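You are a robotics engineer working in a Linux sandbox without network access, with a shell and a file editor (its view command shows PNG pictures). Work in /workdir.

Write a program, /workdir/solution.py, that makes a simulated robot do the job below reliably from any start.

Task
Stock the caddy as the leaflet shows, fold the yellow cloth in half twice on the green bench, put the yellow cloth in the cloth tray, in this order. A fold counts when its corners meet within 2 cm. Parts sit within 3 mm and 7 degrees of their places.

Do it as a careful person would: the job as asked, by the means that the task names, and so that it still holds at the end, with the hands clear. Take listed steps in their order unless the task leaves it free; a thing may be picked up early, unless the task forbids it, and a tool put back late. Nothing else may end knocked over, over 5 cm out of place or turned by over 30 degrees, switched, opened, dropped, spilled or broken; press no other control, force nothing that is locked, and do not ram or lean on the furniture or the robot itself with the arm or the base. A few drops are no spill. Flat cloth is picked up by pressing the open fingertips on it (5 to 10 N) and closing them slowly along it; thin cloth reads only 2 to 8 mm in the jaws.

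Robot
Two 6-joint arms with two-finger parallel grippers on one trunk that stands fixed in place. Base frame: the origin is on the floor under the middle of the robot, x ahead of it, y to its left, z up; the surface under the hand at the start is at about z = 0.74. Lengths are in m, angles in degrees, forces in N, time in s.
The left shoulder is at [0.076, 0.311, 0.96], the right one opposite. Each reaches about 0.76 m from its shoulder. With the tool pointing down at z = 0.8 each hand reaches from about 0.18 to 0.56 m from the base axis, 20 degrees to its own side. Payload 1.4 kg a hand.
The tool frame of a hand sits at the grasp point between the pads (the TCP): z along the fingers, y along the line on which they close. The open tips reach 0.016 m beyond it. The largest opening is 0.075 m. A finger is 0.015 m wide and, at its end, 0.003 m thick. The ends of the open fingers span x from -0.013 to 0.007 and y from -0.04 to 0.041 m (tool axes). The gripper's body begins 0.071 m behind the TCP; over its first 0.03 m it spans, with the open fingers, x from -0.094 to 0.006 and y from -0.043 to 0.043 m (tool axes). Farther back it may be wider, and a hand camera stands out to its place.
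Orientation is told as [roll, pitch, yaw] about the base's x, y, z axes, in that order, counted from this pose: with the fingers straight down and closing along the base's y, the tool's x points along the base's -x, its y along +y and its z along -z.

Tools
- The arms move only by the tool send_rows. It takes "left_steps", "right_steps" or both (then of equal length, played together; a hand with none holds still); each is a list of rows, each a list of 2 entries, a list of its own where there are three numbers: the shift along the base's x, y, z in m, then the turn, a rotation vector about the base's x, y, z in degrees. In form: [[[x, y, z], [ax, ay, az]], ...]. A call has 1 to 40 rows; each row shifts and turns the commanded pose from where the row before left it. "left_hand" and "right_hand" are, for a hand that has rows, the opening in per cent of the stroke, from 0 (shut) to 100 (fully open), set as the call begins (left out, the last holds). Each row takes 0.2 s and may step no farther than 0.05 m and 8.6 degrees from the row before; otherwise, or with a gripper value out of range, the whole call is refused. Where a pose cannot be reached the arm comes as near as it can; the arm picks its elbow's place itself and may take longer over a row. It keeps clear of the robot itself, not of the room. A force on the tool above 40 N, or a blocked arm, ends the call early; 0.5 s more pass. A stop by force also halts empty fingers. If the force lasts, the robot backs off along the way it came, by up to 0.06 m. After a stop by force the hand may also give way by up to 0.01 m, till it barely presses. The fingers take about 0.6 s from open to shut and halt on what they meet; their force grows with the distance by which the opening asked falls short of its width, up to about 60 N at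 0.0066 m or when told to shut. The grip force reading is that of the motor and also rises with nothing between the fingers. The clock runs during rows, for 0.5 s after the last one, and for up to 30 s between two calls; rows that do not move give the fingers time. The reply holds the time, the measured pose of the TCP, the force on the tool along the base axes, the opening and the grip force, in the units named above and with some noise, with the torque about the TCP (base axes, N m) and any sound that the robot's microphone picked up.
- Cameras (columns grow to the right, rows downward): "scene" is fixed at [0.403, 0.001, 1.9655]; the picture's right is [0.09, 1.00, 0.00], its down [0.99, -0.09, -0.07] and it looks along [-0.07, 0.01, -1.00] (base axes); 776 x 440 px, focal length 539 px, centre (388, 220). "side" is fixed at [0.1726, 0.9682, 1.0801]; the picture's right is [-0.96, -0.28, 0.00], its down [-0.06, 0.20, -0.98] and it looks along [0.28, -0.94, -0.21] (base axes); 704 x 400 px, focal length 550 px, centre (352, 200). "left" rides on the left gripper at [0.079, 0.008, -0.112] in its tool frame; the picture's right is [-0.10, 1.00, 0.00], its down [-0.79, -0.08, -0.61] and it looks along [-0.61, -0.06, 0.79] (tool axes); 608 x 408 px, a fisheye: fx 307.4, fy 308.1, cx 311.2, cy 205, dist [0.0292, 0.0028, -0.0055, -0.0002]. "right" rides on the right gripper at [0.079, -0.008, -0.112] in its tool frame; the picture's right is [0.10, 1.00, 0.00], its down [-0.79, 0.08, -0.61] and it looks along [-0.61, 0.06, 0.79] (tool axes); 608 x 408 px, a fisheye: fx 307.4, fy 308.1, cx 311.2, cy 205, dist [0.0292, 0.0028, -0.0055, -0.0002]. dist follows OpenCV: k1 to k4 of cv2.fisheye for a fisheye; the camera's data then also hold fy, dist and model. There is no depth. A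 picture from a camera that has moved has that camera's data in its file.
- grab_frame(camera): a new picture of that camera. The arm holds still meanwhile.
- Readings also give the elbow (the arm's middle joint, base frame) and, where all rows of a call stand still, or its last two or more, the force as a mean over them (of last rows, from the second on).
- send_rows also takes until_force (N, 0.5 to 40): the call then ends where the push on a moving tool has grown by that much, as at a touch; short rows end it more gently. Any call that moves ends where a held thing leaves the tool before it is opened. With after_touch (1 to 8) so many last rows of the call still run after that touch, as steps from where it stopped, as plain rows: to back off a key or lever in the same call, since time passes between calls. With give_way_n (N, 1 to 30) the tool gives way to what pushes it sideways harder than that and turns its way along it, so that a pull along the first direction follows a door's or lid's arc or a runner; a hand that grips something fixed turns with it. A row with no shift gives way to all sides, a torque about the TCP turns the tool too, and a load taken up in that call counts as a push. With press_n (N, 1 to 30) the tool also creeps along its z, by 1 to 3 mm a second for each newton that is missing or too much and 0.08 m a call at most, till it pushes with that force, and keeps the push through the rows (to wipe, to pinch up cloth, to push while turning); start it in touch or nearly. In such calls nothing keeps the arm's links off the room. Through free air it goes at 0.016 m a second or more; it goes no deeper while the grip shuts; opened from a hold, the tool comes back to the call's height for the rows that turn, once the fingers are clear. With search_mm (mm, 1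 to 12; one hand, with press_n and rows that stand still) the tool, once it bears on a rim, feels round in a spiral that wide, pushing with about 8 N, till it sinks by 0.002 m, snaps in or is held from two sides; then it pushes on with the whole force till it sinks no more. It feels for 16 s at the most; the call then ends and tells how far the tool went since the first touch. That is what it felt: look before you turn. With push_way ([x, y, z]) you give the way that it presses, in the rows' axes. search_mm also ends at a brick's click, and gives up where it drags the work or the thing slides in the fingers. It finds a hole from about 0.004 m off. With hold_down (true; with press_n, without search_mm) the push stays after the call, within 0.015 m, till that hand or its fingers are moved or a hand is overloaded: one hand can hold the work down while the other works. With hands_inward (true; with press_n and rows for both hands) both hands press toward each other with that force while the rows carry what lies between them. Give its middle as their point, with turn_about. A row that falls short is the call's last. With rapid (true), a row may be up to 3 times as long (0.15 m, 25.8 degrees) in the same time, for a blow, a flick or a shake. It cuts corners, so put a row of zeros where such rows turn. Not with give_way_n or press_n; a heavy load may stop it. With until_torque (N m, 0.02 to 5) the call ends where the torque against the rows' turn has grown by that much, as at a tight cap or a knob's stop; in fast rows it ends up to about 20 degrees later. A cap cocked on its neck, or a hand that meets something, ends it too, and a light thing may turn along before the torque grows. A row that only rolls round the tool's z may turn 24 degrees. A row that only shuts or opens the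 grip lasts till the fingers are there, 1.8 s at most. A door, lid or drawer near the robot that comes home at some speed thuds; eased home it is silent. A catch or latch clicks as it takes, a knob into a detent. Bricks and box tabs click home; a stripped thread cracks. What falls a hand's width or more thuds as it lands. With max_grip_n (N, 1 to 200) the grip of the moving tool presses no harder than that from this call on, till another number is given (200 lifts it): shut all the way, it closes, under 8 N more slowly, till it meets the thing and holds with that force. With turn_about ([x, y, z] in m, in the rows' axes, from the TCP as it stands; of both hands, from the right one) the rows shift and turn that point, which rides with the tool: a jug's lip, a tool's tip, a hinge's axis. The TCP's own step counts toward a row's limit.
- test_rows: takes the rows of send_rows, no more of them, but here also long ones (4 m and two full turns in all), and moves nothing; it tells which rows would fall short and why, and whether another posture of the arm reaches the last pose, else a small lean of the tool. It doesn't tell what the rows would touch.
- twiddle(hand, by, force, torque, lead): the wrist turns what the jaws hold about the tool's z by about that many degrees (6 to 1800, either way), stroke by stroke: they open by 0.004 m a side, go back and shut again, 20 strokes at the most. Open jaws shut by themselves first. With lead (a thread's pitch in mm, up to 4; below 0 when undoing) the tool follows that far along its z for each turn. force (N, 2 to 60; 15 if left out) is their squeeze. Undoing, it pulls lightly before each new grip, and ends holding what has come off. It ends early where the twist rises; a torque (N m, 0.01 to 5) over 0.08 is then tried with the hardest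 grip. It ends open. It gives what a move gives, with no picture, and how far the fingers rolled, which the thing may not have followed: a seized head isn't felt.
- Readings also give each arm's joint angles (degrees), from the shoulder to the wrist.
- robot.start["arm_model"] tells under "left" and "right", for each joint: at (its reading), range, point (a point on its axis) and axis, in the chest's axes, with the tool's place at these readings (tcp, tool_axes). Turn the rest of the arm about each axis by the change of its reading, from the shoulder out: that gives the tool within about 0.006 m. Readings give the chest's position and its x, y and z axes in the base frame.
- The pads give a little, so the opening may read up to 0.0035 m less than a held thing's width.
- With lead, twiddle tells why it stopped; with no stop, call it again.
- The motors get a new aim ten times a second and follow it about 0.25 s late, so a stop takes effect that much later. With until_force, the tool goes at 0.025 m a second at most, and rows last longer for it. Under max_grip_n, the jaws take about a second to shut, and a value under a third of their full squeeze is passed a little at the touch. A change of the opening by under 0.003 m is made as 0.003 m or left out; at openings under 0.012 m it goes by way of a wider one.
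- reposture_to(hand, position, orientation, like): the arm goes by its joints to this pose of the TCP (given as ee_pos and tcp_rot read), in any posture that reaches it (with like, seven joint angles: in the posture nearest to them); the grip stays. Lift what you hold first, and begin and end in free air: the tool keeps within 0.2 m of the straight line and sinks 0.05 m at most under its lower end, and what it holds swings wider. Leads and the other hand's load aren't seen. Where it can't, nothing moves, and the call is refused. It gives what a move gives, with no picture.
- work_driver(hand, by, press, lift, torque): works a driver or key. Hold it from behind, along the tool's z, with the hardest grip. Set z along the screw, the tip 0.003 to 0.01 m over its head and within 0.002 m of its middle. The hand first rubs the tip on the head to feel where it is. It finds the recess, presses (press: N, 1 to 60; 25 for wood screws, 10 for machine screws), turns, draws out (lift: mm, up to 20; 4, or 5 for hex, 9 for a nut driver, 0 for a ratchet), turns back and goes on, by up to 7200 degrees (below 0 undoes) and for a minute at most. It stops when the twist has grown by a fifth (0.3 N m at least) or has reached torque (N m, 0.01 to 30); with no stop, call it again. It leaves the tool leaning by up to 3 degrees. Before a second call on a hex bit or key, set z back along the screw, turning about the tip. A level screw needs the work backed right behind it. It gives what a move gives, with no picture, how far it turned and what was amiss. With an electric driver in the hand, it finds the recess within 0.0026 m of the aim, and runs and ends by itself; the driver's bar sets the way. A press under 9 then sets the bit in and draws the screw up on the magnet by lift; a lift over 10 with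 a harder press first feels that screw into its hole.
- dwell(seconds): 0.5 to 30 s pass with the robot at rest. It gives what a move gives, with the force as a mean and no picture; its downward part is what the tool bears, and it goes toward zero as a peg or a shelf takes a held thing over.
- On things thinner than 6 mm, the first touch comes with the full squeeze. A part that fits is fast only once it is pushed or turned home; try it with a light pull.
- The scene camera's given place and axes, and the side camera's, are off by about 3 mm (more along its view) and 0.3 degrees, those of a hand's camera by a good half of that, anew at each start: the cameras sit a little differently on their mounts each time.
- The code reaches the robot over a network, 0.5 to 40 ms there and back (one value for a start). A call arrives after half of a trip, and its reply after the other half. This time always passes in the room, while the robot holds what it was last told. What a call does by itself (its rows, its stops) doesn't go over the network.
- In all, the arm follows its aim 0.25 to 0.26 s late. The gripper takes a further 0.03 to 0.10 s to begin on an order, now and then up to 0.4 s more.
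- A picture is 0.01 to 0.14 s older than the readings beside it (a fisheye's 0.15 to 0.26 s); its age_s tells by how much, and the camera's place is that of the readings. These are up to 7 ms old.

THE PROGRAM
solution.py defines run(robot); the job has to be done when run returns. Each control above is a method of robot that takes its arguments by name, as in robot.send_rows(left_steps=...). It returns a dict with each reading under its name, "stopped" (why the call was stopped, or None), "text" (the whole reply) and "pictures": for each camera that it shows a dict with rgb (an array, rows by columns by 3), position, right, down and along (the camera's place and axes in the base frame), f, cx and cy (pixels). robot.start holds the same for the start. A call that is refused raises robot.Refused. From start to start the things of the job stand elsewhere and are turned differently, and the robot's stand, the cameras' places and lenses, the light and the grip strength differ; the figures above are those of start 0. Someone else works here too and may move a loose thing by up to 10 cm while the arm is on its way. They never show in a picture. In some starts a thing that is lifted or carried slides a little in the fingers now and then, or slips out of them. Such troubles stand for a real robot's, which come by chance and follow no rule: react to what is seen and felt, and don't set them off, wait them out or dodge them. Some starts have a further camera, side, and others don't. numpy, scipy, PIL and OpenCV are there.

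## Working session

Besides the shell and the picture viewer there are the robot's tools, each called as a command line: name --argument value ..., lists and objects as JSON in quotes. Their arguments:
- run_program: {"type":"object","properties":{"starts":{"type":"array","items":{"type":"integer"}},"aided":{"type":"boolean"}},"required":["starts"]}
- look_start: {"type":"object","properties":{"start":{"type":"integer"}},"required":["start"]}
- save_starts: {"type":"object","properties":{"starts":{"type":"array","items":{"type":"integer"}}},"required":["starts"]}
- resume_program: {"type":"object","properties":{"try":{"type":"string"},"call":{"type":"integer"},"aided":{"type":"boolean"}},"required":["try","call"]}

Start 0 reads:
time: 0.0
left_ee_pos: [0.2565, 0.469, 1.0182]
left_tcp_rot: [0.8, -0.3, 0.1]
left_ft_force: [0.3, 0.5, -0.6]
left_wrist_torque: [-0.04, 0.0, 0.02]
left_finger_gap: 0.0749
left_grip_force: 0.0
left_joint angles: [-34.8, 4.7, 0.0, 90.9, 83.7, 90.5, -34.6]
left_elbow: [0.0939, 0.3239, 1.223]
right_ee_pos: [0.2591, -0.082, 1.0142]
right_tcp_rot: [0.3, 0.2, 0.3]
right_ft_force: [0.0, 1.0, -0.1]
right_wrist_torque: [-0.03, 0.02, 0.02]
right_finger_gap: 0.0749
right_grip_force: 0.0
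right_joint angles: [41.7, 12.4, 0.0, 83.0, 84.5, 89.6, 41.4]
right_elbow: [0.1171, -0.249, 1.2179]
chest position: [0.0001, 0.0001, 0.96]
chest axes: [[1.0, 0.0004, 0.0], [-0.0004, 1.0, 0.0], [0.0, 0.0, 1.0]]
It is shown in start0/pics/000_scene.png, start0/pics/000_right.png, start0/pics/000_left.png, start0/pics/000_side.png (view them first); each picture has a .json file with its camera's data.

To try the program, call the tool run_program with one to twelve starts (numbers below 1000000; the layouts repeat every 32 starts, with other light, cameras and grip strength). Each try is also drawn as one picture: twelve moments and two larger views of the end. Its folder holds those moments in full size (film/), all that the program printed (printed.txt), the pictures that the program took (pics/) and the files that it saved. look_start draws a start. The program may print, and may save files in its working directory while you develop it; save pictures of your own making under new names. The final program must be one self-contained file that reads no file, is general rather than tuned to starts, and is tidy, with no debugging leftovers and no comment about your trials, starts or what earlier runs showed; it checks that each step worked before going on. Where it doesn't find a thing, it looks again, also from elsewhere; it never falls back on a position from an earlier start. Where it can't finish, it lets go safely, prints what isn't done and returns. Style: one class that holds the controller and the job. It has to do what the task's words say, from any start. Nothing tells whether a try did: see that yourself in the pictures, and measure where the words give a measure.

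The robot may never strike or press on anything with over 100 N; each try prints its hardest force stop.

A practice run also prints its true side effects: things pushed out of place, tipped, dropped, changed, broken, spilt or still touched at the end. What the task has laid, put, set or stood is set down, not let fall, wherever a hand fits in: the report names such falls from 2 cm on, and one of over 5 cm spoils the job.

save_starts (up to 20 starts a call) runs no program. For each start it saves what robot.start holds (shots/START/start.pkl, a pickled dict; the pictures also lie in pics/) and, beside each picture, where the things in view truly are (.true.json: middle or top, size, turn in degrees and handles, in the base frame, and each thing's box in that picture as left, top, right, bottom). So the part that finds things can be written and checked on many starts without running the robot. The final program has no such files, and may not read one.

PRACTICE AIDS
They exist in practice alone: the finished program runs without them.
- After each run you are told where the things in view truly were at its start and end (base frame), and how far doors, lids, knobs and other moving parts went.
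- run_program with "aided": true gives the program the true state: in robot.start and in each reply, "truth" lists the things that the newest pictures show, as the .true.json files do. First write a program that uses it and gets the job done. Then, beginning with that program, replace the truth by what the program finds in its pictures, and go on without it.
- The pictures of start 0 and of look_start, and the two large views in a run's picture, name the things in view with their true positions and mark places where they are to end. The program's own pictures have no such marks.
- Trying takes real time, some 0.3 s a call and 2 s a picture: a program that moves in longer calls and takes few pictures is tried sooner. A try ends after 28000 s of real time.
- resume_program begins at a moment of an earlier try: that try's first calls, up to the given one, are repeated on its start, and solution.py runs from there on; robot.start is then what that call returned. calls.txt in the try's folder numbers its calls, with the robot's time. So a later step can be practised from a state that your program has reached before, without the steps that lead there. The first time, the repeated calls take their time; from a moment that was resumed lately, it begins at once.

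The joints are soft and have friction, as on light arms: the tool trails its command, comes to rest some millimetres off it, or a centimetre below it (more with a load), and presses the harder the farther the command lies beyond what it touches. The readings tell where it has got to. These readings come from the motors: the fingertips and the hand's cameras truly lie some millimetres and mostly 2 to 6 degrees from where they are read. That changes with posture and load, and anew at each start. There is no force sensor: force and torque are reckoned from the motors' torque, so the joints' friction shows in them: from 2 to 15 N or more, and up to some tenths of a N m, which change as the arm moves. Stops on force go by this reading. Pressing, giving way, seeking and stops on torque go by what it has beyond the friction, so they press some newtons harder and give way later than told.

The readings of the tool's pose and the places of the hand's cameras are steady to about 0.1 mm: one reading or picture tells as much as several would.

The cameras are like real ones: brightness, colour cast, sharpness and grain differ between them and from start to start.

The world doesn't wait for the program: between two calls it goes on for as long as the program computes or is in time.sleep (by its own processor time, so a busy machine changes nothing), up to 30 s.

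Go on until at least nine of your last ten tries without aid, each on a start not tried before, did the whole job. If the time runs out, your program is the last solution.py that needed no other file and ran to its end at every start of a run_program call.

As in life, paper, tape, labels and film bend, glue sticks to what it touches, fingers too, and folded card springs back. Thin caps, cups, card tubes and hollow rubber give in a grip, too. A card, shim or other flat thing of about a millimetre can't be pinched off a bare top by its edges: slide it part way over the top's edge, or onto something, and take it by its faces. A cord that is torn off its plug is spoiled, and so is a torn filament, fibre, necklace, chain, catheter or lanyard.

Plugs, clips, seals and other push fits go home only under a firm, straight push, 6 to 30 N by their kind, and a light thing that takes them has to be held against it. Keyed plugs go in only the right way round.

```bash
cd /workdir; ls -laR . | head -50; cat start0/pics/*.json; nproc; free -g; python3 -V; python3 -c "import cv2, scipy, numpy; print(cv2.__version__, scipy.__version__, numpy.__version__)"; pip list 2>/dev/null
```

```text
.:
total 16
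drwxr-xr-x  4 agent agent 4096 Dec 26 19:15 .
drwxr-xr-x 22 root  root  4096 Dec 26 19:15 ..
drwxr-xr-x  2 agent agent 4096 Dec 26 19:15 pics
drwxr-xr-x  3 agent agent 4096 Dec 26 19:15 start0

./pics:
total 8
drwxr-xr-x 2 agent agent 4096 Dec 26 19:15 .
drwxr-xr-x 4 agent agent 4096 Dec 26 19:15 ..

./start0:
total 12
drwxr-xr-x 3 agent agent 4096 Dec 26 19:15 .
drwxr-xr-x 4 agent agent 4096 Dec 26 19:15 ..
drwxr-xr-x 2 agent agent 4096 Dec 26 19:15 pics

./start0/pics:
total 1428
drwxr-xr-x 2 agent agent   4096 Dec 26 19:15 .
drwxr-xr-x 3 agent agent   4096 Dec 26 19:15 ..
-rw-r--r-- 1 agent agent    273 Jan  1  1970 000_left.json
-rw-r--r-- 1 agent agent 388625 Jan  1  1970 000_left.png
-rw-r--r-- 1 agent agent    275 Jan  1  1970 000_right.json
-rw-r--r-- 1 agent agent 321335 Jan  1  1970 000_right.png
-rw-r--r-- 1 agent agent    193 Jan  1  1970 000_scene.json
-rw-r--r-- 1 agent agent 403192 Jan  1  1970 000_scene.png
-rw-r--r-- 1 agent agent    197 Jan  1  1970 000_side.json
-rw-r--r-- 1 agent agent 318238 Jan  1  1970 000_side.png
{"position": [0.1766, 0.4751, 1.1298], "right": [0.0952, 0.9954, 0.0146], "down": [0.7843, -0.084, 0.6147], "along": [0.613, -0.0471, -0.7887], "f": 307.4, "cx": 311.2, "cy": 205.0, "fy": 308.1, "dist": [0.0292, 0.0028, -0.0055, -0.0002], "model": "fisheye", "age_s": 0.19}{"position": [0.1808, -0.0902, 1.1262], "right": [-0.1015, 0.9948, 0.0064], "down": [0.7896, 0.0767, 0.6089], "along": [0.6052, 0.0669, -0.7932], "f": 307.4, "cx": 311.2, "cy": 205.0, "fy": 308.1, "dist": [0.0292, 0.0028, -0.0055, -0.0002], "model": "fisheye", "age_s": 0.21}{"position": [0.403, 0.001, 1.9655], "right": [0.0878, 0.9961, 0.0], "down": [0.9937, -0.0876, -0.07], "along": [-0.0697, 0.0061, -0.9975], "f": 539.0, "cx": 388.0, "cy": 220.0, "age_s": 0.099}{"position":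 [0.1726, 0.9682, 1.0801], "right": [-0.959, -0.2834, 0.0], "down": [-0.0589, 0.1994, -0.9781], "along": [0.2772, -0.938, -0.2079], "f": 549.5, "cx": 352.0, "cy": 200.0, "age_s": 0.095}2
               total        used        free      shared  buff/cache   available
Mem:               3           0           3           0           0           3
Swap:              0           0           0
Python 3.13.15
4.12.0 1.16.1 2.3.5
```

View /workdir/start0/pics/000_scene.png

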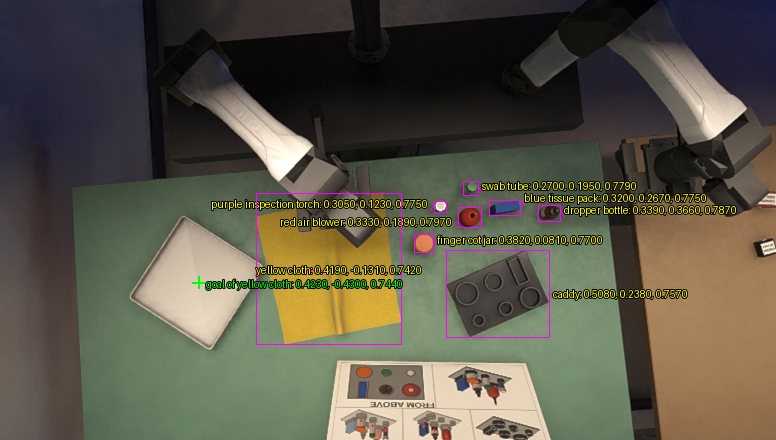

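View /workdir/start0/pics/000_right.png

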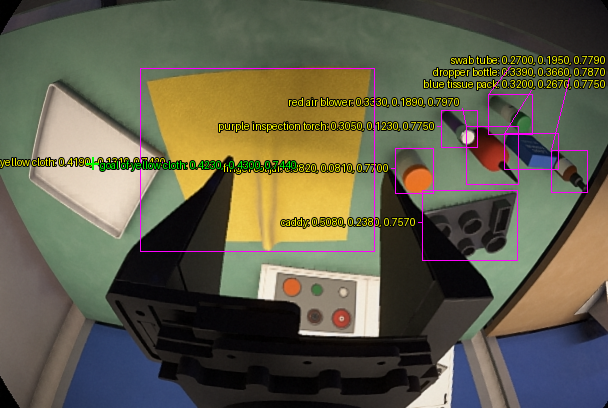

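View /workdir/start0/pics/000_left.png

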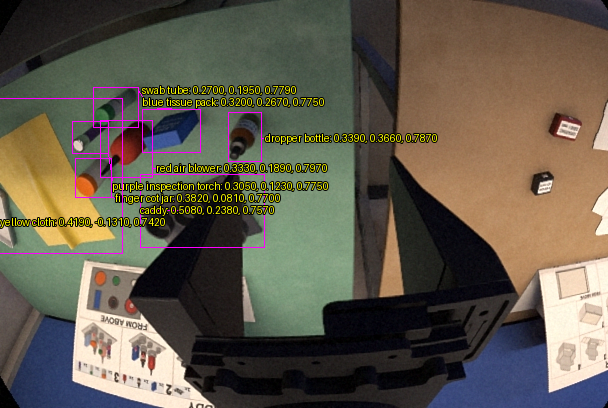

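View /workdir/start0/pics/000_side.png

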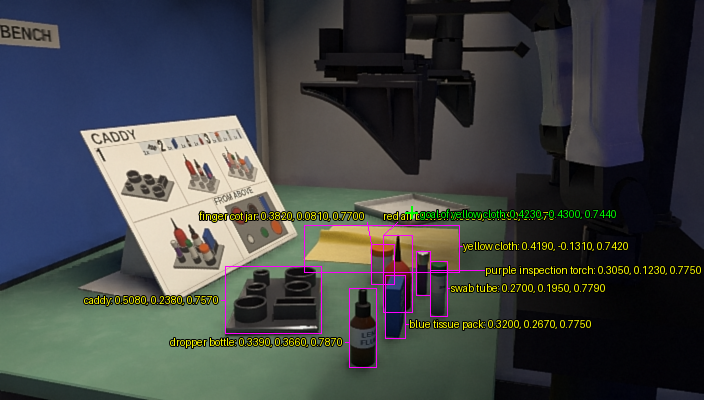

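save_starts --starts '[0,1,2,3,4,5,6,7,8,9,10,11,12,13,14,15]'

```text
shots/0: start.pkl, pics/000_scene.true.json, pics/000_right.true.json, pics/000_left.true.json, pics/000_side.true.json
shots/1: start.pkl, pics/000_scene.true.json, pics/000_right.true.json, pics/000_left.true.json, pics/000_side.true.json
shots/2: start.pkl, pics/000_scene.true.json, pics/000_right.true.json, pics/000_left.true.json, pics/000_side.true.json
shots/3: start.pkl, pics/000_scene.true.json, pics/000_right.true.json, pics/000_left.true.json, pics/000_side.true.json
shots/4: start.pkl, pics/000_scene.true.json, pics/000_right.true.json, pics/000_left.true.json, pics/000_side.true.json
shots/5: start.pkl, pics/000_scene.true.json, pics/000_right.true.json, pics/000_left.true.json, pics/000_side.true.json
shots/6: start.pkl, pics/000_scene.true.json, pics/000_right.true.json, pics/000_left.true.json, pics/000_side.true.json
shots/7: start.pkl, pics/000_scene.true.json, pics/000_right.true.json, pics/000_left.true.json, pics/000_side.true.json
shots/8: start.pkl, pics/000_scene.true.json, pics/000_right.true.json, pics/000_left.true.json, pics/000_side.true.json
shots/9: start.pkl, pics/000_scene.true.json, pics/000_right.true.json, pics/000_left.true.json, pics/000_side.true.json
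shots/10: start.pkl, pics/000_scene.true.json, pics/000_right.true.json, pics/000_left.true.json, pics/000_side.true.json
shots/11: start.pkl, pics/000_scene.true.json, pics/000_right.true.json, pics/000_left.true.json, pics/000_side.true.json
shots/12: start.pkl, pics/000_scene.true.json, pics/000_right.true.json, pics/000_left.true.json, pics/000_side.true.json
shots/13: start.pkl, pics/000_scene.true.json, pics/000_right.true.json, pics/000_left.true.json, pics/000_side.true.json
shots/14: start.pkl, pics/000_scene.true.json, pics/000_right.true.json, pics/000_left.true.json, pics/000_side.true.json
shots/15: start.pkl, pics/000_scene.true.json, pics/000_right.true.json, pics/000_left.true.json, pics/000_side.true.json
```

save_starts --starts '[16,17,18,19,20,21,22,23,24,25,26,27,28,29,30,31]'

```text
shots/16: start.pkl, pics/000_scene.true.json, pics/000_right.true.json, pics/000_left.true.json, pics/000_side.true.json
shots/17: start.pkl, pics/000_scene.true.json, pics/000_right.true.json, pics/000_left.true.json, pics/000_side.true.json
shots/18: start.pkl, pics/000_scene.true.json, pics/000_right.true.json, pics/000_left.true.json, pics/000_side.true.json
shots/19: start.pkl, pics/000_scene.true.json, pics/000_right.true.json, pics/000_left.true.json, pics/000_side.true.json
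shots/20: start.pkl, pics/000_scene.true.json, pics/000_right.true.json, pics/000_left.true.json, pics/000_side.true.json
shots/21: start.pkl, pics/000_scene.true.json, pics/000_right.true.json, pics/000_left.true.json, pics/000_side.true.json
shots/22: start.pkl, pics/000_scene.true.json, pics/000_right.true.json, pics/000_left.true.json, pics/000_side.true.json
shots/23: start.pkl, pics/000_scene.true.json, pics/000_right.true.json, pics/000_left.true.json, pics/000_side.true.json
shots/24: start.pkl, pics/000_scene.true.json, pics/000_right.true.json, pics/000_left.true.json, pics/000_side.true.json
shots/25: start.pkl, pics/000_scene.true.json, pics/000_right.true.json, pics/000_left.true.json, pics/000_side.true.json
shots/26: start.pkl, pics/000_scene.true.json, pics/000_right.true.json, pics/000_left.true.json, pics/000_side.true.json
shots/27: start.pkl, pics/000_scene.true.json, pics/000_right.true.json, pics/000_left.true.json, pics/000_side.true.json
shots/28: start.pkl, pics/000_scene.true.json, pics/000_right.true.json, pics/000_left.true.json, pics/000_side.true.json
shots/29: start.pkl, pics/000_scene.true.json, pics/000_right.true.json, pics/000_left.true.json, pics/000_side.true.json
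shots/30: start.pkl, pics/000_scene.true.json, pics/000_right.true.json, pics/000_left.true.json, pics/000_side.true.json
shots/31: start.pkl, pics/000_scene.true.json, pics/000_right.true.json, pics/000_left.true.json, pics/000_side.true.json
```

```bash
cd /workdir; ls -R shots/0; cat shots/0/pics/000_scene.true.json; python3 -c "
import pickle
s=pickle.load(open('shots/0/start.pkl','rb'))
for k,v in s.items():
    if k=='pictures':
        for c,p in v.items(): print(c,{a:(b if a!='rgb' else b.shape) for a,b in p.items()})
    else: print(k,':',v)
"
```

```text
shots/0:
pics
start.pkl

shots/0/pics:
000_left.json
000_left.png
000_left.true.json
000_right.json
000_right.png
000_right.true.json
000_scene.json
000_scene.png
000_scene.true.json
000_side.json
000_side.png
000_side.true.json
{"time_s": 0.0, "things": [{"name": "caddy", "centre": [0.508, 0.238, 0.757], "size": [0.196, 0.128, 0.034], "yaw": 108.0, "tilt": 0, "foot_top_z": [0.74, 0.774], "box": [446, 250, 549, 337]}, {"name": "blue tissue pack", "centre": [0.32, 0.267, 0.775], "size": [0.02, 0.052, 0.07], "yaw": -176.0, "tilt": 0, "foot_top_z": [0.74, 0.81], "box": [489, 200, 520, 215]}, {"name": "red air blower", "centre": [0.333, 0.189, 0.797], "size": [0.043, 0.043, 0.115], "yaw": 102.0, "tilt": 0, "foot_top_z": [0.74, 0.855], "box": [458, 207, 481, 227]}, {"name": "dropper bottle", "centre": [0.339, 0.366, 0.787], "size": [0.032, 0.032, 0.095], "yaw": -124.0, "tilt": 0, "foot_top_z": [0.74, 0.835], "box": [538, 205, 560, 221]}, {"name": "purple inspection torch", "centre": [0.305, 0.123, 0.775], "size": [0.022, 0.022, 0.07], "yaw": 41.0, "tilt": 0, "foot_top_z": [0.74, 0.81], "box": [434, 201, 446, 212]}, {"name": "swab tube", "centre": [0.27, 0.195, 0.779], "size": [0.024, 0.024, 0.078], "yaw": -106.0,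 "tilt": 0, "foot_top_z": [0.74, 0.818], "box": [463, 181, 478, 195]}, {"name": "finger cot jar", "centre": [0.382, 0.081, 0.77], "size": [0.04, 0.04, 0.06], "yaw": 83.0, "tilt": 0, "foot_top_z": [0.74, 0.8], "box": [414, 234, 433, 252]}, {"name": "yellow cloth", "centre": [0.419, -0.131, 0.742], "corners": [[0.257, 0.002, 0.741], [0.287, -0.293, 0.741], [0.579, -0.248, 0.741], [0.553, 0.018, 0.741]], "top_z": 0.765, "own_corners": [[0.257, 0.002, 0.741], [0.287, -0.293, 0.741], [0.579, -0.248, 0.741], [0.553, 0.018, 0.741]], "lies_open": 0.95, "box": [256, 193, 401, 344]}, {"name": "green bench", "top": [0.58, -0.1, 0.74], "size": [1.21, 0.79], "yaw": 90.0}, {"name": "cloth tray", "top": [0.423, -0.43, 0.744], "size": [0.208, 0.208], "yaw": 53.0}]}stopped : None
text : time: 0.0
left_ee_pos: [0.2565, 0.469, 1.0182]
left_tcp_rot: [0.8, -0.3, 0.1]
left_ft_force: [0.3, 0.5, -0.6]
left_wrist_torque: [-0.04, 0.0, 0.02]
left_finger_gap: 0.0749
left_grip_force: 0.0
left_joint angles: [-34.8, 4.7, 0.0, 90.9, 83.7, 90.5, -34.6]
left_elbow: [0.0939, 0.3239, 1.223]
right_ee_pos: [0.2591, -0.082, 1.0142]
right_tcp_rot: [0.3, 0.2, 0.3]
right_ft_force: [0.0, 1.0, -0.1]
right_wrist_torque: [-0.03, 0.02, 0.02]
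right_finger_gap: 0.0749
right_grip_force: 0.0
right_joint angles: [41.7, 12.4, 0.0, 83.0, 84.5, 89.6, 41.4]
right_elbow: [0.1171, -0.249, 1.2179]
chest position: [0.0001, 0.0001, 0.96]
chest axes: [[1.0, 0.0004, 0.0], [-0.0004, 1.0, 0.0], [0.0, 0.0, 1.0]]
time : 0.0
left_ee_pos : [0.2565, 0.469, 1.0182]
left_tcp_rot : [0.8, -0.3, 0.1]
left_ft_force : [0.3, 0.5, -0.6]
left_wrist_torque : [-0.04, 0.0, 0.02]
left_finger_gap : 0.0749
left_grip_force : 0.0
left_joint angles : [-34.8, 4.7, 0.0, 90.9, 83.7, 90.5, -34.6]
left_elbow : [0.0939, 0.3239, 1.223]
right_ee_pos : [0.2591, -0.082, 1.0142]
right_tcp_rot : [0.3, 0.2, 0.3]
right_ft_force : [0.0, 1.0, -0.1]
right_wrist_torque : [-0.03, 0.02, 0.02]
right_finger_gap : 0.0749
right_grip_force : 0.0
right_joint angles : [41.7, 12.4, 0.0, 83.0, 84.5, 89.6, 41.4]
right_elbow : [0.1171, -0.249, 1.2179]
chest position : [0.0001, 0.0001, 0.96]
chest axes : [[1.0, 0.0004, 0.0], [-0.0004, 1.0, 0.0], [0.0, 0.0, 1.0]]
scene {'position': array([4.0300e-01, 1.0000e-03, 1.9655e+00]), 'right': array([0.0878, 0.9961, 0.    ]), 'down': array([ 0.9937, -0.0876, -0.07  ]), 'along': array([-0.0697,  0.0061, -0.9975]), 'f': 539.0, 'cx': 388.0, 'cy': 220.0, 'age_s': 0.099, 'rgb': (440, 776, 3)}
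right {'position': array([ 0.1808, -0.0902,  1.1262]), 'right': array([-0.1015,  0.9948,  0.0064]), 'down': array([0.7896, 0.0767, 0.6089]), 'along': array([ 0.6052,  0.0669, -0.7932]), 'f': 307.4, 'cx': 311.2, 'cy': 205.0, 'fy': 308.1, 'dist': array([ 0.0292,  0.0028, -0.0055, -0.0002]), 'model': 'fisheye', 'age_s': 0.21, 'rgb': (408, 608, 3)}
left {'position': array([0.1766, 0.4751, 1.1298]), 'right': array([0.0952, 0.9954, 0.0146]), 'down': array([ 0.7843, -0.084 ,  0.6147]), 'along': array([ 0.613 , -0.0471, -0.7887]), 'f': 307.4, 'cx': 311.2, 'cy': 205.0, 'fy': 308.1, 'dist': array([ 0.0292,  0.0028, -0.0055, -0.0002]), 'model': 'fisheye', 'age_s': 0.19, 'rgb': (408, 608, 3)}
side {'position': array([0.1726, 0.9682, 1.0801]), 'right': array([-0.959 , -0.2834,  0.    ]), 'down': array([-0.0589,  0.1994, -0.9781]), 'along': array([ 0.2772, -0.938 , -0.2079]), 'f': 549.5, 'cx': 352.0, 'cy': 200.0, 'age_s': 0.095, 'rgb': (400, 704, 3)}
arm_model : {'left': {'at': [-34.77, 4.67, 0.0, 90.92, 83.67, 90.48, -34.65], 'range': [[-148.0, 173.0], [-88.0, 118.0], [0.0, 0.0], [2.0, 175.0], [-88.0, 88.0], [2.0, 178.0], [-118.0, 118.0]], 'point': [[0.06, 0.3, -0.0409], [0.0764, 0.3114, 0.0], [0.0764, 0.3114, 0.0], [0.0941, 0.3236, 0.2631], [0.2992, 0.466, 0.2989], [0.3324, 0.4891, 0.2255], [0.3002, 0.4671, 0.1897]], 'axis': [[0.0, 0.0, -1.0], [-0.5702, 0.8215, 0.0], [0.0, 0.0, 0.0], [-0.5702, 0.8215, 0.0], [-0.5702, 0.8215, 0.0], [0.8214, 0.5702, 0.0128], [-0.0057, -0.0142, 0.9999]], 'slides': [False, False, False, False, False, False, False], 'tcp': [0.2569, 0.4689, 0.0584], 'tool_axes': [[-1.0, -0.0021, -0.0057], [-0.0022, 0.9999, 0.0142], [0.0057, 0.0142, -0.9999]]}, 'right': {'at': [41.67, 12.41, 0.0, 83.04, 84.48, 89.6, 41.45], 'range': [[-148.0, 173.0], [-88.0, 118.0], [0.0,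 0.0], [2.0, 175.0], [-88.0, 88.0], [2.0, 178.0], [-118.0, 118.0]], 'point': [[0.06, -0.3, -0.0409], [0.0749, -0.2867, 0.0], [0.0749, -0.2867, 0.0], [0.1173, -0.249, 0.2578], [0.3037, -0.083, 0.2943], [0.3333, -0.0567, 0.2203], [0.3037, -0.0828, 0.185]], 'axis': [[0.0, 0.0, 1.0], [-0.6649, 0.7469, 0.0], [0.0, 0.0, 0.0], [-0.6649, 0.7469, 0.0], [-0.6649, 0.7469, 0.0], [-0.7469, -0.6649, -0.0012], [-0.0037, 0.0059, -1.0]], 'slides': [False, False, False, False, False, False, False], 'tcp': [0.2592, -0.0822, 0.0542], 'tool_axes': [[-1.0, -0.004, 0.0037], [-0.004, 1.0, 0.006], [-0.0037, 0.0059, -1.0]]}}
```

```bash
cd /workdir; mkdir -p dev v; cat > dev/mont.py <<'E'
import pickle,sys,numpy as np,cv2
from PIL import Image
def load(i): return pickle.load(open(f'/workdir/shots/{i}/start.pkl','rb'))
def grid(ims,n):
    h=max(i.shape[0] for i in ims); w=max(i.shape[1] for i in ims)
    r=(len(ims)+n-1)//n
    G=np.zeros((r*h,n*w,3),np.uint8)
    for k,i in enumerate(ims): G[(k//n)*h:(k//n)*h+i.shape[0],(k%n)*w:(k%n)*w+i.shape[1]]=i
    return G
if __name__=='__main__':
  for b in range(4):
    ims=[]
    for i in range(b*8,b*8+8):
        s=load(i); im=s['pictures']['scene']['rgb'].copy(); cv2.putText(im,str(i),(5,20),0,0.7,(255,255,0),2); ims.append(im)
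    Image.fromarray(grid(ims,2)).save(f'/workdir/v/scene{b}.png')
E
python3 dev/mont.py
python3 - <<'E'
import json,pickle
for i in range(32):
    t=json.load(open(f'/workdir/shots/{i}/pics/000_scene.true.json'))
    s=pickle.load(open(f'/workdir/shots/{i}/start.pkl','rb'))
    print(i,list(s['pictures']),s['left_ee_pos'],s['right_ee_pos'],s['pictures']['scene']['position'],s['pictures']['scene']['f'])
    for th in t['things']:
        print('    ',th['name'],th.get('centre',th.get('top')),th.get('size'),th.get('yaw'),th.get('corners',''),th.get('top_z',''))
    if i>5: break
E
```

```text
0 ['scene', 'right', 'left', 'side'] [0.2565, 0.469, 1.0182] [0.2591, -0.082, 1.0142] [4.0300e-01 1.0000e-03 1.9655e+00] 539.0
     caddy [0.508, 0.238, 0.757] [0.196, 0.128, 0.034] 108.0  
     blue tissue pack [0.32, 0.267, 0.775] [0.02, 0.052, 0.07] -176.0  
     red air blower [0.333, 0.189, 0.797] [0.043, 0.043, 0.115] 102.0  
     dropper bottle [0.339, 0.366, 0.787] [0.032, 0.032, 0.095] -124.0  
     purple inspection torch [0.305, 0.123, 0.775] [0.022, 0.022, 0.07] 41.0  
     swab tube [0.27, 0.195, 0.779] [0.024, 0.024, 0.078] -106.0  
     finger cot jar [0.382, 0.081, 0.77] [0.04, 0.04, 0.06] 83.0  
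     yellow cloth [0.419, -0.131, 0.742] None None [[0.257, 0.002, 0.741], [0.287, -0.293, 0.741], [0.579, -0.248, 0.741], [0.553, 0.018, 0.741]] 0.765
     green bench [0.58, -0.1, 0.74] [1.21, 0.79] 90.0  
     cloth tray [0.423, -0.43, 0.744] [0.208, 0.208] 53.0  
1 ['scene', 'right', 'left', 'side'] [0.1782, 0.5322, 0.9605] [0.2727, 0.0041, 0.9611] [0.5748 0.1528 1.9475] 411.1
     caddy [0.55, 0.396, 0.757] [0.196, 0.128, 0.034] 105.0  
     blue tissue pack [0.383, 0.228, 0.775] [0.02, 0.052, 0.07] 70.0  
     red air blower [0.351, 0.383, 0.797] [0.043, 0.043, 0.115] -12.0  
     dropper bottle [0.46, 0.213, 0.787] [0.032, 0.032, 0.095] -88.0  
     purple inspection torch [0.347, 0.325, 0.775] [0.022, 0.022, 0.07] -138.0  
     swab tube [0.38, 0.578, 0.779] [0.024, 0.024, 0.078] -74.0  
     finger cot jar [0.376, 0.459, 0.77] [0.04, 0.04, 0.06] -136.0  
     yellow cloth [0.481, 0.053, 0.742] None None [[0.337, 0.204, 0.741], [0.331, -0.092, 0.741], [0.626, -0.083, 0.741], [0.632, 0.184, 0.741]] 0.765
     green bench [0.63, 0.05, 0.74] [1.21, 0.79] 90.0  
     cloth tray [0.546, -0.315, 0.744] [0.208, 0.208] 95.0  
2 ['scene', 'right', 'left', 'side'] [0.2908, 0.3447, 1.0319] [0.2721, 0.003, 0.9611] [0.5468 0.073  1.8658] 530.5
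     caddy [0.548, 0.305, 0.757] [0.196, 0.128, 0.034] -89.0  
     blue tissue pack [0.617, 0.46, 0.775] [0.02, 0.052, 0.07] 7.0  
     red air blower [0.368, 0.268, 0.797] [0.043, 0.043, 0.115] -15.0  
     dropper bottle [0.439, 0.423, 0.787] [0.032, 0.032, 0.095] 166.0  
     purple inspection torch [0.349, 0.333, 0.775] [0.022, 0.022, 0.07] 126.0  
     swab tube [0.441, 0.327, 0.779] [0.024, 0.024, 0.078] 150.0  
     finger cot jar [0.318, 0.428, 0.77] [0.04, 0.04, 0.06] 28.0  
     yellow cloth [0.444, 0.034, 0.742] None None [[0.291, -0.108, 0.741], [0.587, -0.103, 0.741], [0.597, 0.163, 0.741], [0.302, 0.188, 0.741]] 0.765
     green bench [0.63, 0.05, 0.74] [1.21, 0.79] 90.0  
     cloth tray [0.417, -0.247, 0.744] [0.208, 0.208] 113.0  
     cloth tray [0.417, -0.247, 0.751] [0.22, 0.22, 0.022] -67.0  
3 ['scene', 'right', 'left', 'side'] [0.3283, 0.3936, 0.9606] [0.273, -0.0017, 0.9615] [ 0.1656 -0.1057  1.8593] 478.1
     caddy [0.551, 0.327, 0.757] [0.196, 0.128, 0.034] 92.0  
     blue tissue pack [0.369, 0.578, 0.775] [0.02, 0.052, 0.07] -3.0  
     red air blower [0.496, 0.544, 0.797] [0.043, 0.043, 0.115] -48.0  
     dropper bottle [0.377, 0.332, 0.787] [0.032, 0.032, 0.095] 12.0  
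     purple inspection torch [0.445, 0.308, 0.775] [0.022, 0.022, 0.07] 104.0  
     swab tube [0.417, 0.39, 0.779] [0.024, 0.024, 0.078] 87.0  
     finger cot jar [0.325, 0.434, 0.77] [0.04, 0.04, 0.06] 38.0  
     yellow cloth [0.471, 0.031, 0.742] None None [[0.326, 0.181, 0.741], [0.321, -0.115, 0.741], [0.617, -0.104, 0.741], [0.622, 0.163, 0.741]] 0.765
     green bench [0.68, 0.05, 0.74] [1.21, 0.79] 90.0  
     cloth tray [0.537, -0.242, 0.744] [0.208, 0.208] 102.0  
     cloth tray [0.537, -0.242, 0.751] [0.22, 0.22, 0.022] -78.0  
4 ['scene', 'right', 'left', 'side'] [0.3454, 0.3572, 0.9617] [0.2715, -0.0355, 0.9608] [ 0.7737 -0.0677  1.8642] 461.7
     caddy [0.514, 0.438, 0.757] [0.196, 0.128, 0.034] -3.0  
     blue tissue pack [0.454, 0.251, 0.775] [0.02, 0.052, 0.07] -17.0  
     red air blower [0.327, 0.332, 0.797] [0.043, 0.043, 0.115] 31.0  
     dropper bottle [0.518, 0.169, 0.787] [0.032, 0.032, 0.095] -161.0  
     purple inspection torch [0.428, 0.158, 0.775] [0.022, 0.022, 0.07] 25.0  
     swab tube [0.255, 0.394, 0.779] [0.024, 0.024, 0.078] -43.0  
     finger cot jar [0.316, 0.225, 0.77] [0.04, 0.04, 0.06] -89.0  
     yellow cloth [0.423, -0.01, 0.742] None None [[0.243, 0.095, 0.741], [0.319, -0.191, 0.741], [0.6, -0.101, 0.741], [0.533, 0.156, 0.741]] 0.766
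     green bench [0.58, 0.0, 0.74] [1.21, 0.79] 90.0  
     cloth tray [0.521, -0.318, 0.744] [0.208, 0.208] 107.0  
     cloth tray [0.521, -0.318, 0.751] [0.22, 0.22, 0.022] -73.0  
5 ['scene', 'right', 'left', 'side'] [0.2959, 0.1535, 1.0171] [0.26, -0.0804, 0.9852] [0.6017 0.2322 1.8898] 432.1
     caddy [0.607, 0.167, 0.757] [0.196, 0.128, 0.034] 38.0  
     blue tissue pack [0.38, 0.29, 0.775] [0.02, 0.052, 0.07] 171.0  
     red air blower [0.424, 0.122, 0.797] [0.043, 0.043, 0.115] -13.0  
     dropper bottle [0.349, 0.055, 0.787] [0.032, 0.032, 0.095] -2.0  
     purple inspection torch [0.395, 0.201, 0.775] [0.022, 0.022, 0.07] 65.0  
     swab tube [0.53, 0.014, 0.779] [0.024, 0.024, 0.078] -175.0  
     finger cot jar [0.417, 0.363, 0.77] [0.04, 0.04, 0.06] 143.0  
     yellow cloth [0.563, -0.16, 0.742] None None [[0.416, -0.012, 0.741], [0.416, -0.307, 0.741], [0.711, -0.292, 0.741], [0.712, -0.026, 0.741]] 0.765
     green bench [0.68, -0.15, 0.74] [1.21, 0.79] 90.0  
     cloth tray [0.562, -0.51, 0.744] [0.208, 0.208] 111.0  
6 ['scene', 'right', 'left', 'side'] [0.2543, 0.4715, 0.9599] [0.3124, -0.1216, 0.9608] [0.1264 0.2065 1.8714] 415.6
     caddy [0.554, 0.204, 0.757] [0.196, 0.128, 0.034] 7.0  
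     blue tissue pack [0.304, 0.04, 0.775] [0.02, 0.052, 0.07] 92.0  
     red air blower [0.3, 0.366, 0.797] [0.043, 0.043, 0.115] -23.0  
     dropper bottle [0.365, 0.204, 0.787] [0.032, 0.032, 0.095] -160.0  
     purple inspection torch [0.38, 0.1, 0.775] [0.022, 0.022, 0.07] 51.0  
     swab tube [0.456, 0.069, 0.779] [0.024, 0.024, 0.078] -92.0  
     finger cot jar [0.293, 0.233, 0.77] [0.04, 0.04, 0.06] 178.0  
     yellow cloth [0.501, -0.162, 0.742] None None [[0.335, -0.288, 0.741], [0.629, -0.313, 0.741], [0.666, -0.049, 0.741], [0.375, 0.005, 0.741]] 0.765
     green bench [0.63, -0.15, 0.74] [1.21, 0.79] 90.0  
     cloth tray [0.411, -0.487, 0.744] [0.208, 0.208] 64.0  
     red grating case [0.4, 0.81, 0.749] [0.055, 0.036, 0.018] -98.0  
     cloth tray [0.411, -0.487, 0.751] [0.22, 0.22, 0.022] -116.0  
```

View /workdir/v/scene0.png

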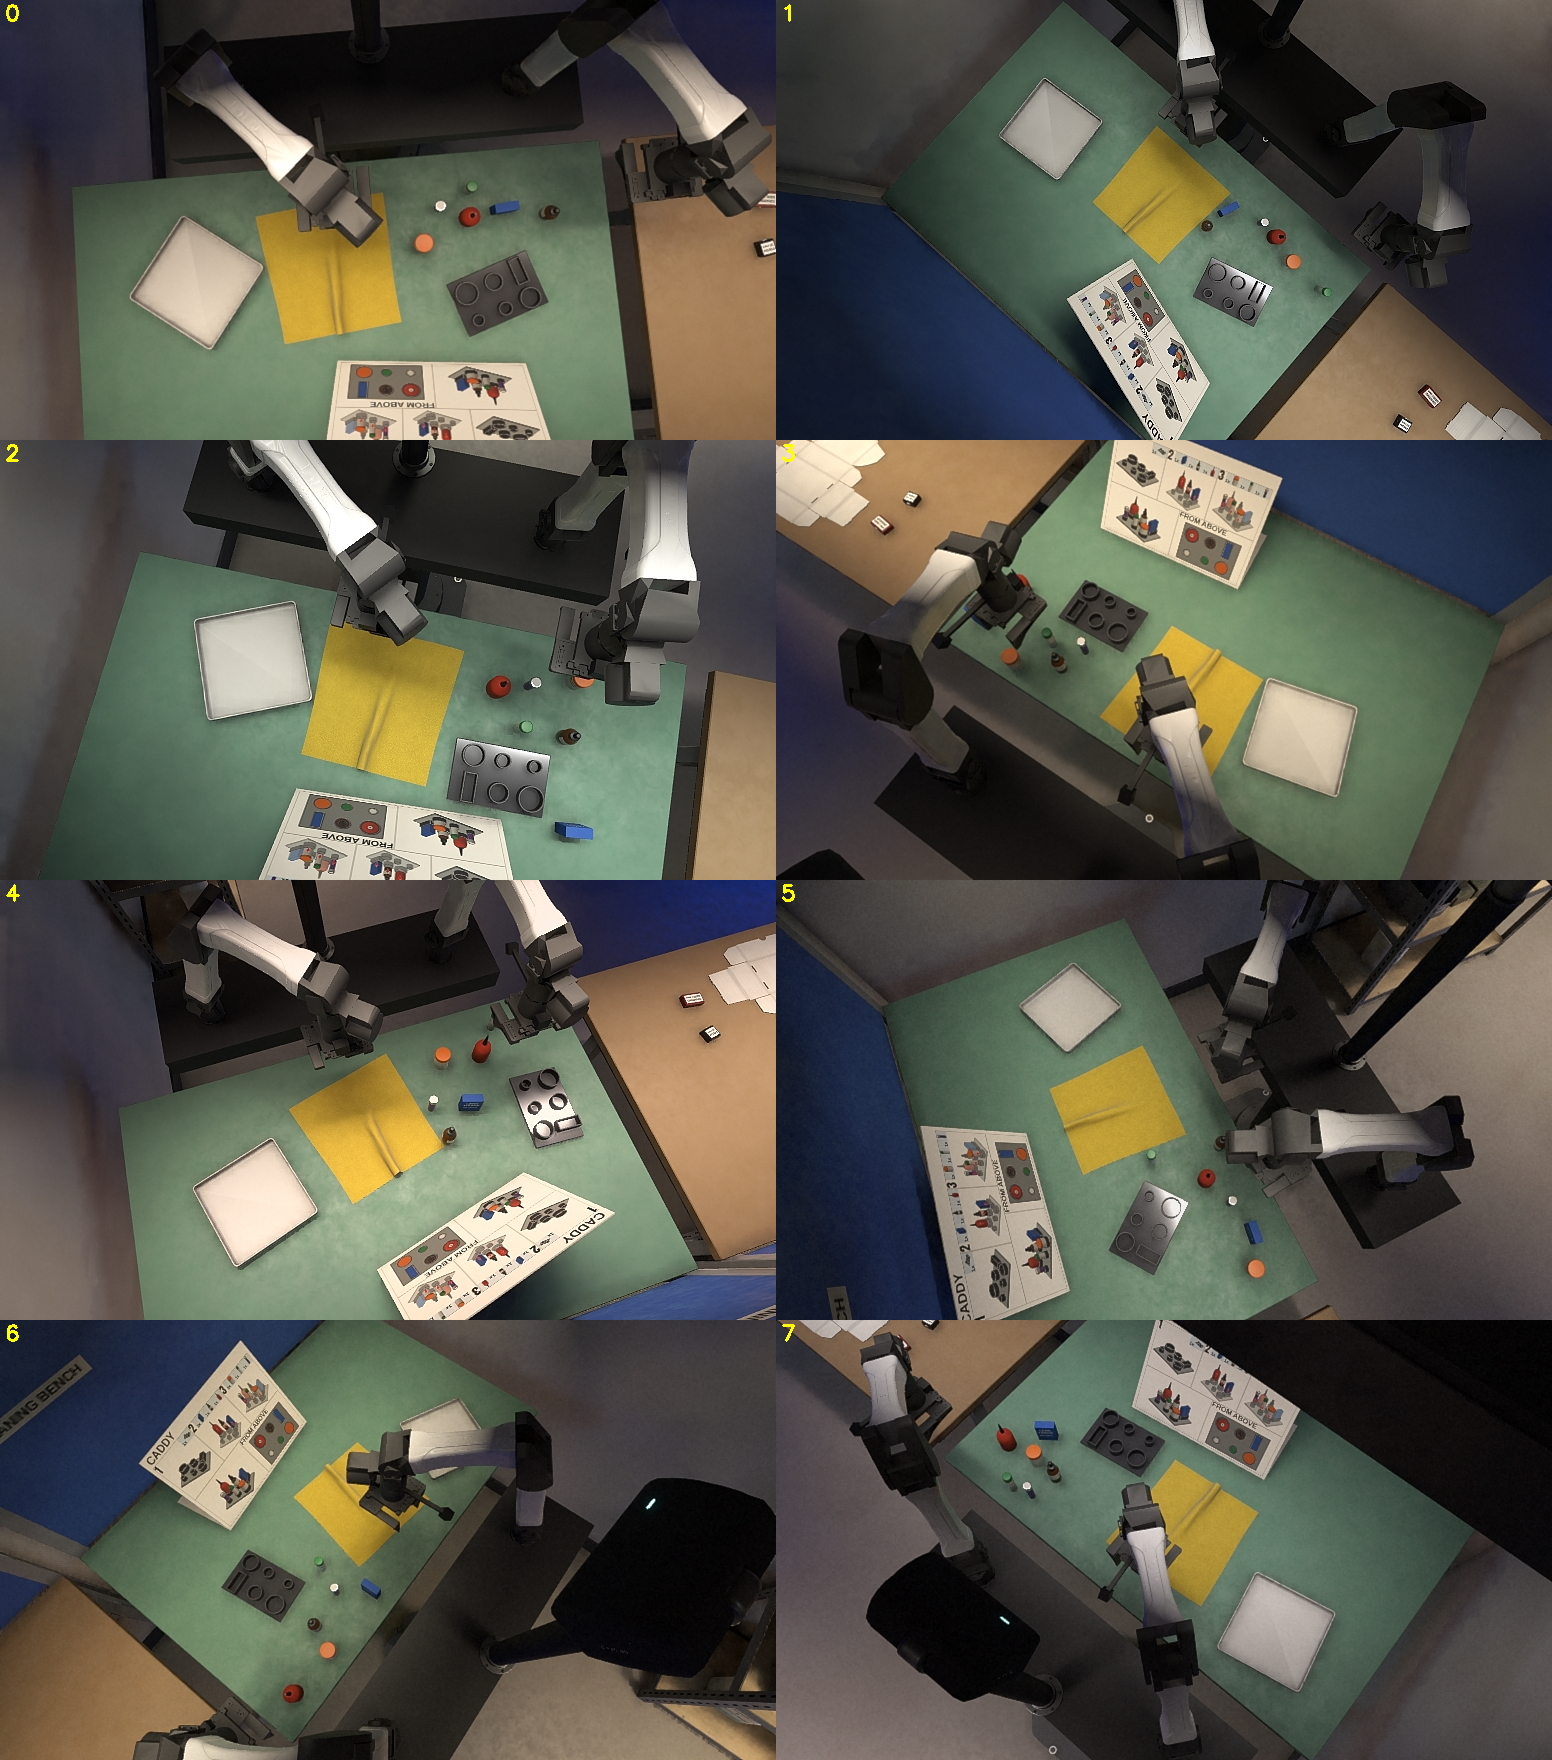

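```bash
cd /workdir; cat > dev/geo.py <<'E'
import numpy as np,cv2,json,pickle
def load(i): return pickle.load(open(f'/workdir/shots/{i}/start.pkl','rb'))
def truth(i,cam='scene'):
    out={}
    for c in ['left','right','side','scene']:
        try: t=json.load(open(f'/workdir/shots/{i}/pics/000_{c}.true.json'))
        except Exception: continue
        for th in t['things']:
            if th['name']=='cloth tray' and 'top' not in th: continue
            out[th['name']]=th
    return out
def proj(p,P):
    P=np.asarray(P,float); d=P-p['position']
    x=d@p['right'];y=d@p['down'];z=d@p['along']
    if p.get('model')=='fisheye':
        r=np.hypot(x,y); th=np.arctan2(r,z); k=p['dist']; t2=th*th
        td=th*(1+t2*(k[0]+t2*(k[1]+t2*(k[2]+t2*k[3]))))
        s=td/np.maximum(r,1e-12)
        return np.stack([p['f']*x*s+p['cx'],p['fy']*y*s+p['cy']],-1)
    return np.stack([p['f']*x/z+p['cx'],p['f']*y/z+p['cy']],-1)
def ortho(p,c,yaw,w,h,res,z):
    a=np.radians(yaw); u=np.array([np.cos(a),np.sin(a)]); v=np.array([np.sin(a),-np.cos(a)])
    U,V=np.meshgrid((np.arange(int(w/res))+.5)*res-w/2,(np.arange(int(h/res))+.5)*res-h/2)
    P=np.stack([c[0]+U*u[0]+V*v[0],c[1]+U*u[1]+V*v[1],np.full_like(U,z)],-1)
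    q=proj(p,P).astype(np.float32)
    return cv2.remap(p['rgb'],q[...,0],q[...,1],cv2.INTER_CUBIC)
def grid(ims,n):
    h=max(i.shape[0] for i in ims); w=max(i.shape[1] for i in ims)
    r=(len(ims)+n-1)//n
    G=np.zeros((r*h,n*w,3),np.uint8)
    for k,i in enumerate(ims): G[(k//n)*h:(k//n)*h+i.shape[0],(k%n)*w:(k%n)*w+i.shape[1]]=i
    return G
def save(im,name):
    cv2.imwrite('/workdir/v/'+name+'.png',im[...,::-1] if im.ndim==3 else im)
E
cd dev; python3 - <<'E'
from geo import *
ims=[]
for i in range(32):
    s=load(i);t=truth(i)
    c=t['caddy']
    im=ortho(s['pictures']['scene'],c['centre'],c['yaw'],0.24,0.17,0.0007,0.76)
    cv2.putText(im,str(i),(5,20),0,0.7,(255,255,0),2); ims.append(im)
    cl=t['yellow cloth']
    print(i,'side' in s['pictures'],c['centre'][:2],c['yaw'],c['size'],'cloth',cl['centre'][:2],'tray',t['cloth tray']['top'][:2],t['cloth tray']['yaw'],t['green bench']['top'],len(t))
save(grid(ims,4),'caddies')
E
```

```text
0 True [0.508, 0.238] 108.0 [0.196, 0.128, 0.034] cloth [0.419, -0.131] tray [0.423, -0.43] 53.0 [0.58, -0.1, 0.74] 10
1 True [0.55, 0.396] 105.0 [0.196, 0.128, 0.034] cloth [0.481, 0.053] tray [0.546, -0.315] 95.0 [0.63, 0.05, 0.74] 10
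2 True [0.548, 0.305] -89.0 [0.196, 0.128, 0.034] cloth [0.444, 0.034] tray [0.417, -0.247] 113.0 [0.63, 0.05, 0.74] 10
3 True [0.551, 0.327] 92.0 [0.196, 0.128, 0.034] cloth [0.471, 0.031] tray [0.537, -0.242] 102.0 [0.68, 0.05, 0.74] 10
4 True [0.514, 0.438] -3.0 [0.196, 0.128, 0.034] cloth [0.423, -0.01] tray [0.521, -0.318] 107.0 [0.58, 0.0, 0.74] 10
5 True [0.607, 0.167] 38.0 [0.196, 0.128, 0.034] cloth [0.563, -0.16] tray [0.562, -0.51] 111.0 [0.68, -0.15, 0.74] 10
6 True [0.554, 0.204] 7.0 [0.196, 0.128, 0.034] cloth [0.501, -0.162] tray [0.411, -0.487] 64.0 [0.63, -0.15, 0.74] 11
7 True [0.574, 0.314] 98.0 [0.196, 0.128, 0.034] cloth [0.488, 0.025] tray [0.421, -0.315] 101.0 [0.63, 0.05, 0.74] 10
8 True [0.455, 0.276] 70.0 [0.196, 0.128, 0.034] cloth [0.395, -0.133] tray [0.405, -0.456] 105.0 [0.58, -0.1, 0.74] 10
9 True [0.565, 0.281] -87.0 [0.196, 0.128, 0.034] cloth [0.46, 0.0] tray [0.376, -0.277] 82.0 [0.63, 0.0, 0.74] 10
10 True [0.67, 0.238] 75.0 [0.196, 0.128, 0.034] cloth [0.601, -0.083] tray [0.573, -0.418] 97.0 [0.73, -0.05, 0.74] 10
11 True [0.518, 0.249] 16.0 [0.196, 0.128, 0.034] cloth [0.367, -0.073] tray [0.447, -0.349] 97.0 [0.58, -0.05, 0.74] 10
12 True [0.574, 0.258] 13.0 [0.196, 0.128, 0.034] cloth [0.527, -0.049] tray [0.413, -0.336] 84.0 [0.63, -0.05, 0.74] 10
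13 True [0.528, 0.235] -67.0 [0.196, 0.128, 0.034] cloth [0.441, -0.143] tray [0.372, -0.493] 74.0 [0.58, -0.15, 0.74] 10
14 True [0.517, 0.257] -89.0 [0.196, 0.128, 0.034] cloth [0.404, -0.094] tray [0.527, -0.392] 97.0 [0.63, -0.05, 0.74] 10
15 True [0.591, 0.237] 64.0 [0.196, 0.128, 0.034] cloth [0.513, -0.1] tray [0.568, -0.429] 128.0 [0.63, -0.1, 0.74] 10
16 True [0.546, 0.163] -141.0 [0.196, 0.128, 0.034] cloth [0.495, -0.139] tray [0.576, -0.543] 51.0 [0.63, -0.15, 0.74] 10
17 True [0.53, 0.139] -10.0 [0.196, 0.128, 0.034] cloth [0.446, -0.147] tray [0.473, -0.38] 95.0 [0.63, -0.1, 0.74] 10
18 True [0.566, 0.393] 16.0 [0.196, 0.128, 0.034] cloth [0.512, -0.005] tray [0.452, -0.315] 106.0 [0.63, 0.0, 0.74] 10
19 True [0.698, 0.357] -88.0 [0.196, 0.128, 0.034] cloth [0.593, 0.027] tray [0.532, -0.316] 75.0 [0.73, 0.05, 0.74] 10
20 True [0.648, 0.258] 80.0 [0.196, 0.128, 0.034] cloth [0.474, -0.057] tray [0.527, -0.369] 126.0 [0.68, -0.05, 0.74] 10
21 True [0.604, 0.347] -1.0 [0.196, 0.128, 0.034] cloth [0.517, -0.001] tray [0.565, -0.318] 67.0 [0.73, 0.0, 0.74] 10
22 True [0.57, 0.166] -22.0 [0.196, 0.128, 0.034] cloth [0.477, -0.114] tray [0.439, -0.457] 70.0 [0.63, -0.1, 0.74] 10
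23 True [0.671, 0.19] -86.0 [0.196, 0.128, 0.034] cloth [0.475, -0.105] tray [0.476, -0.46] 77.0 [0.68, -0.1, 0.74] 10
24 True [0.549, 0.287] 99.0 [0.196, 0.128, 0.034] cloth [0.56, -0.017] tray [0.46, -0.293] 104.0 [0.68, 0.0, 0.74] 10
25 True [0.514, 0.289] 0.0 [0.196, 0.128, 0.034] cloth [0.423, 0.031] tray [0.377, -0.269] 104.0 [0.58, 0.05, 0.74] 10
26 True [0.504, 0.213] -114.0 [0.196, 0.128, 0.034] cloth [0.488, -0.074] tray [0.424, -0.403] 93.0 [0.63, -0.05, 0.74] 11
27 True [0.515, 0.069] 174.0 [0.196, 0.128, 0.034] cloth [0.41, -0.15] tray [0.423, -0.488] 123.0 [0.58, -0.15, 0.74] 10
28 True [0.523, 0.144] 16.0 [0.196, 0.128, 0.034] cloth [0.46, -0.1] tray [0.47, -0.455] 54.0 [0.63, -0.1, 0.74] 10
29 True [0.534, 0.373] -53.0 [0.196, 0.128, 0.034] cloth [0.425, -0.063] tray [0.536, -0.376] 111.0 [0.63, -0.05, 0.74] 11
30 True [0.586, 0.253] 161.0 [0.196, 0.128, 0.034] cloth [0.429, -0.078] tray [0.562, -0.362] 79.0 [0.63, -0.05, 0.74] 10
31 True [0.521, 0.476] 111.0 [0.196, 0.128, 0.034] cloth [0.388, 0.057] tray [0.358, -0.251] 117.0 [0.58, 0.05, 0.74] 10
```

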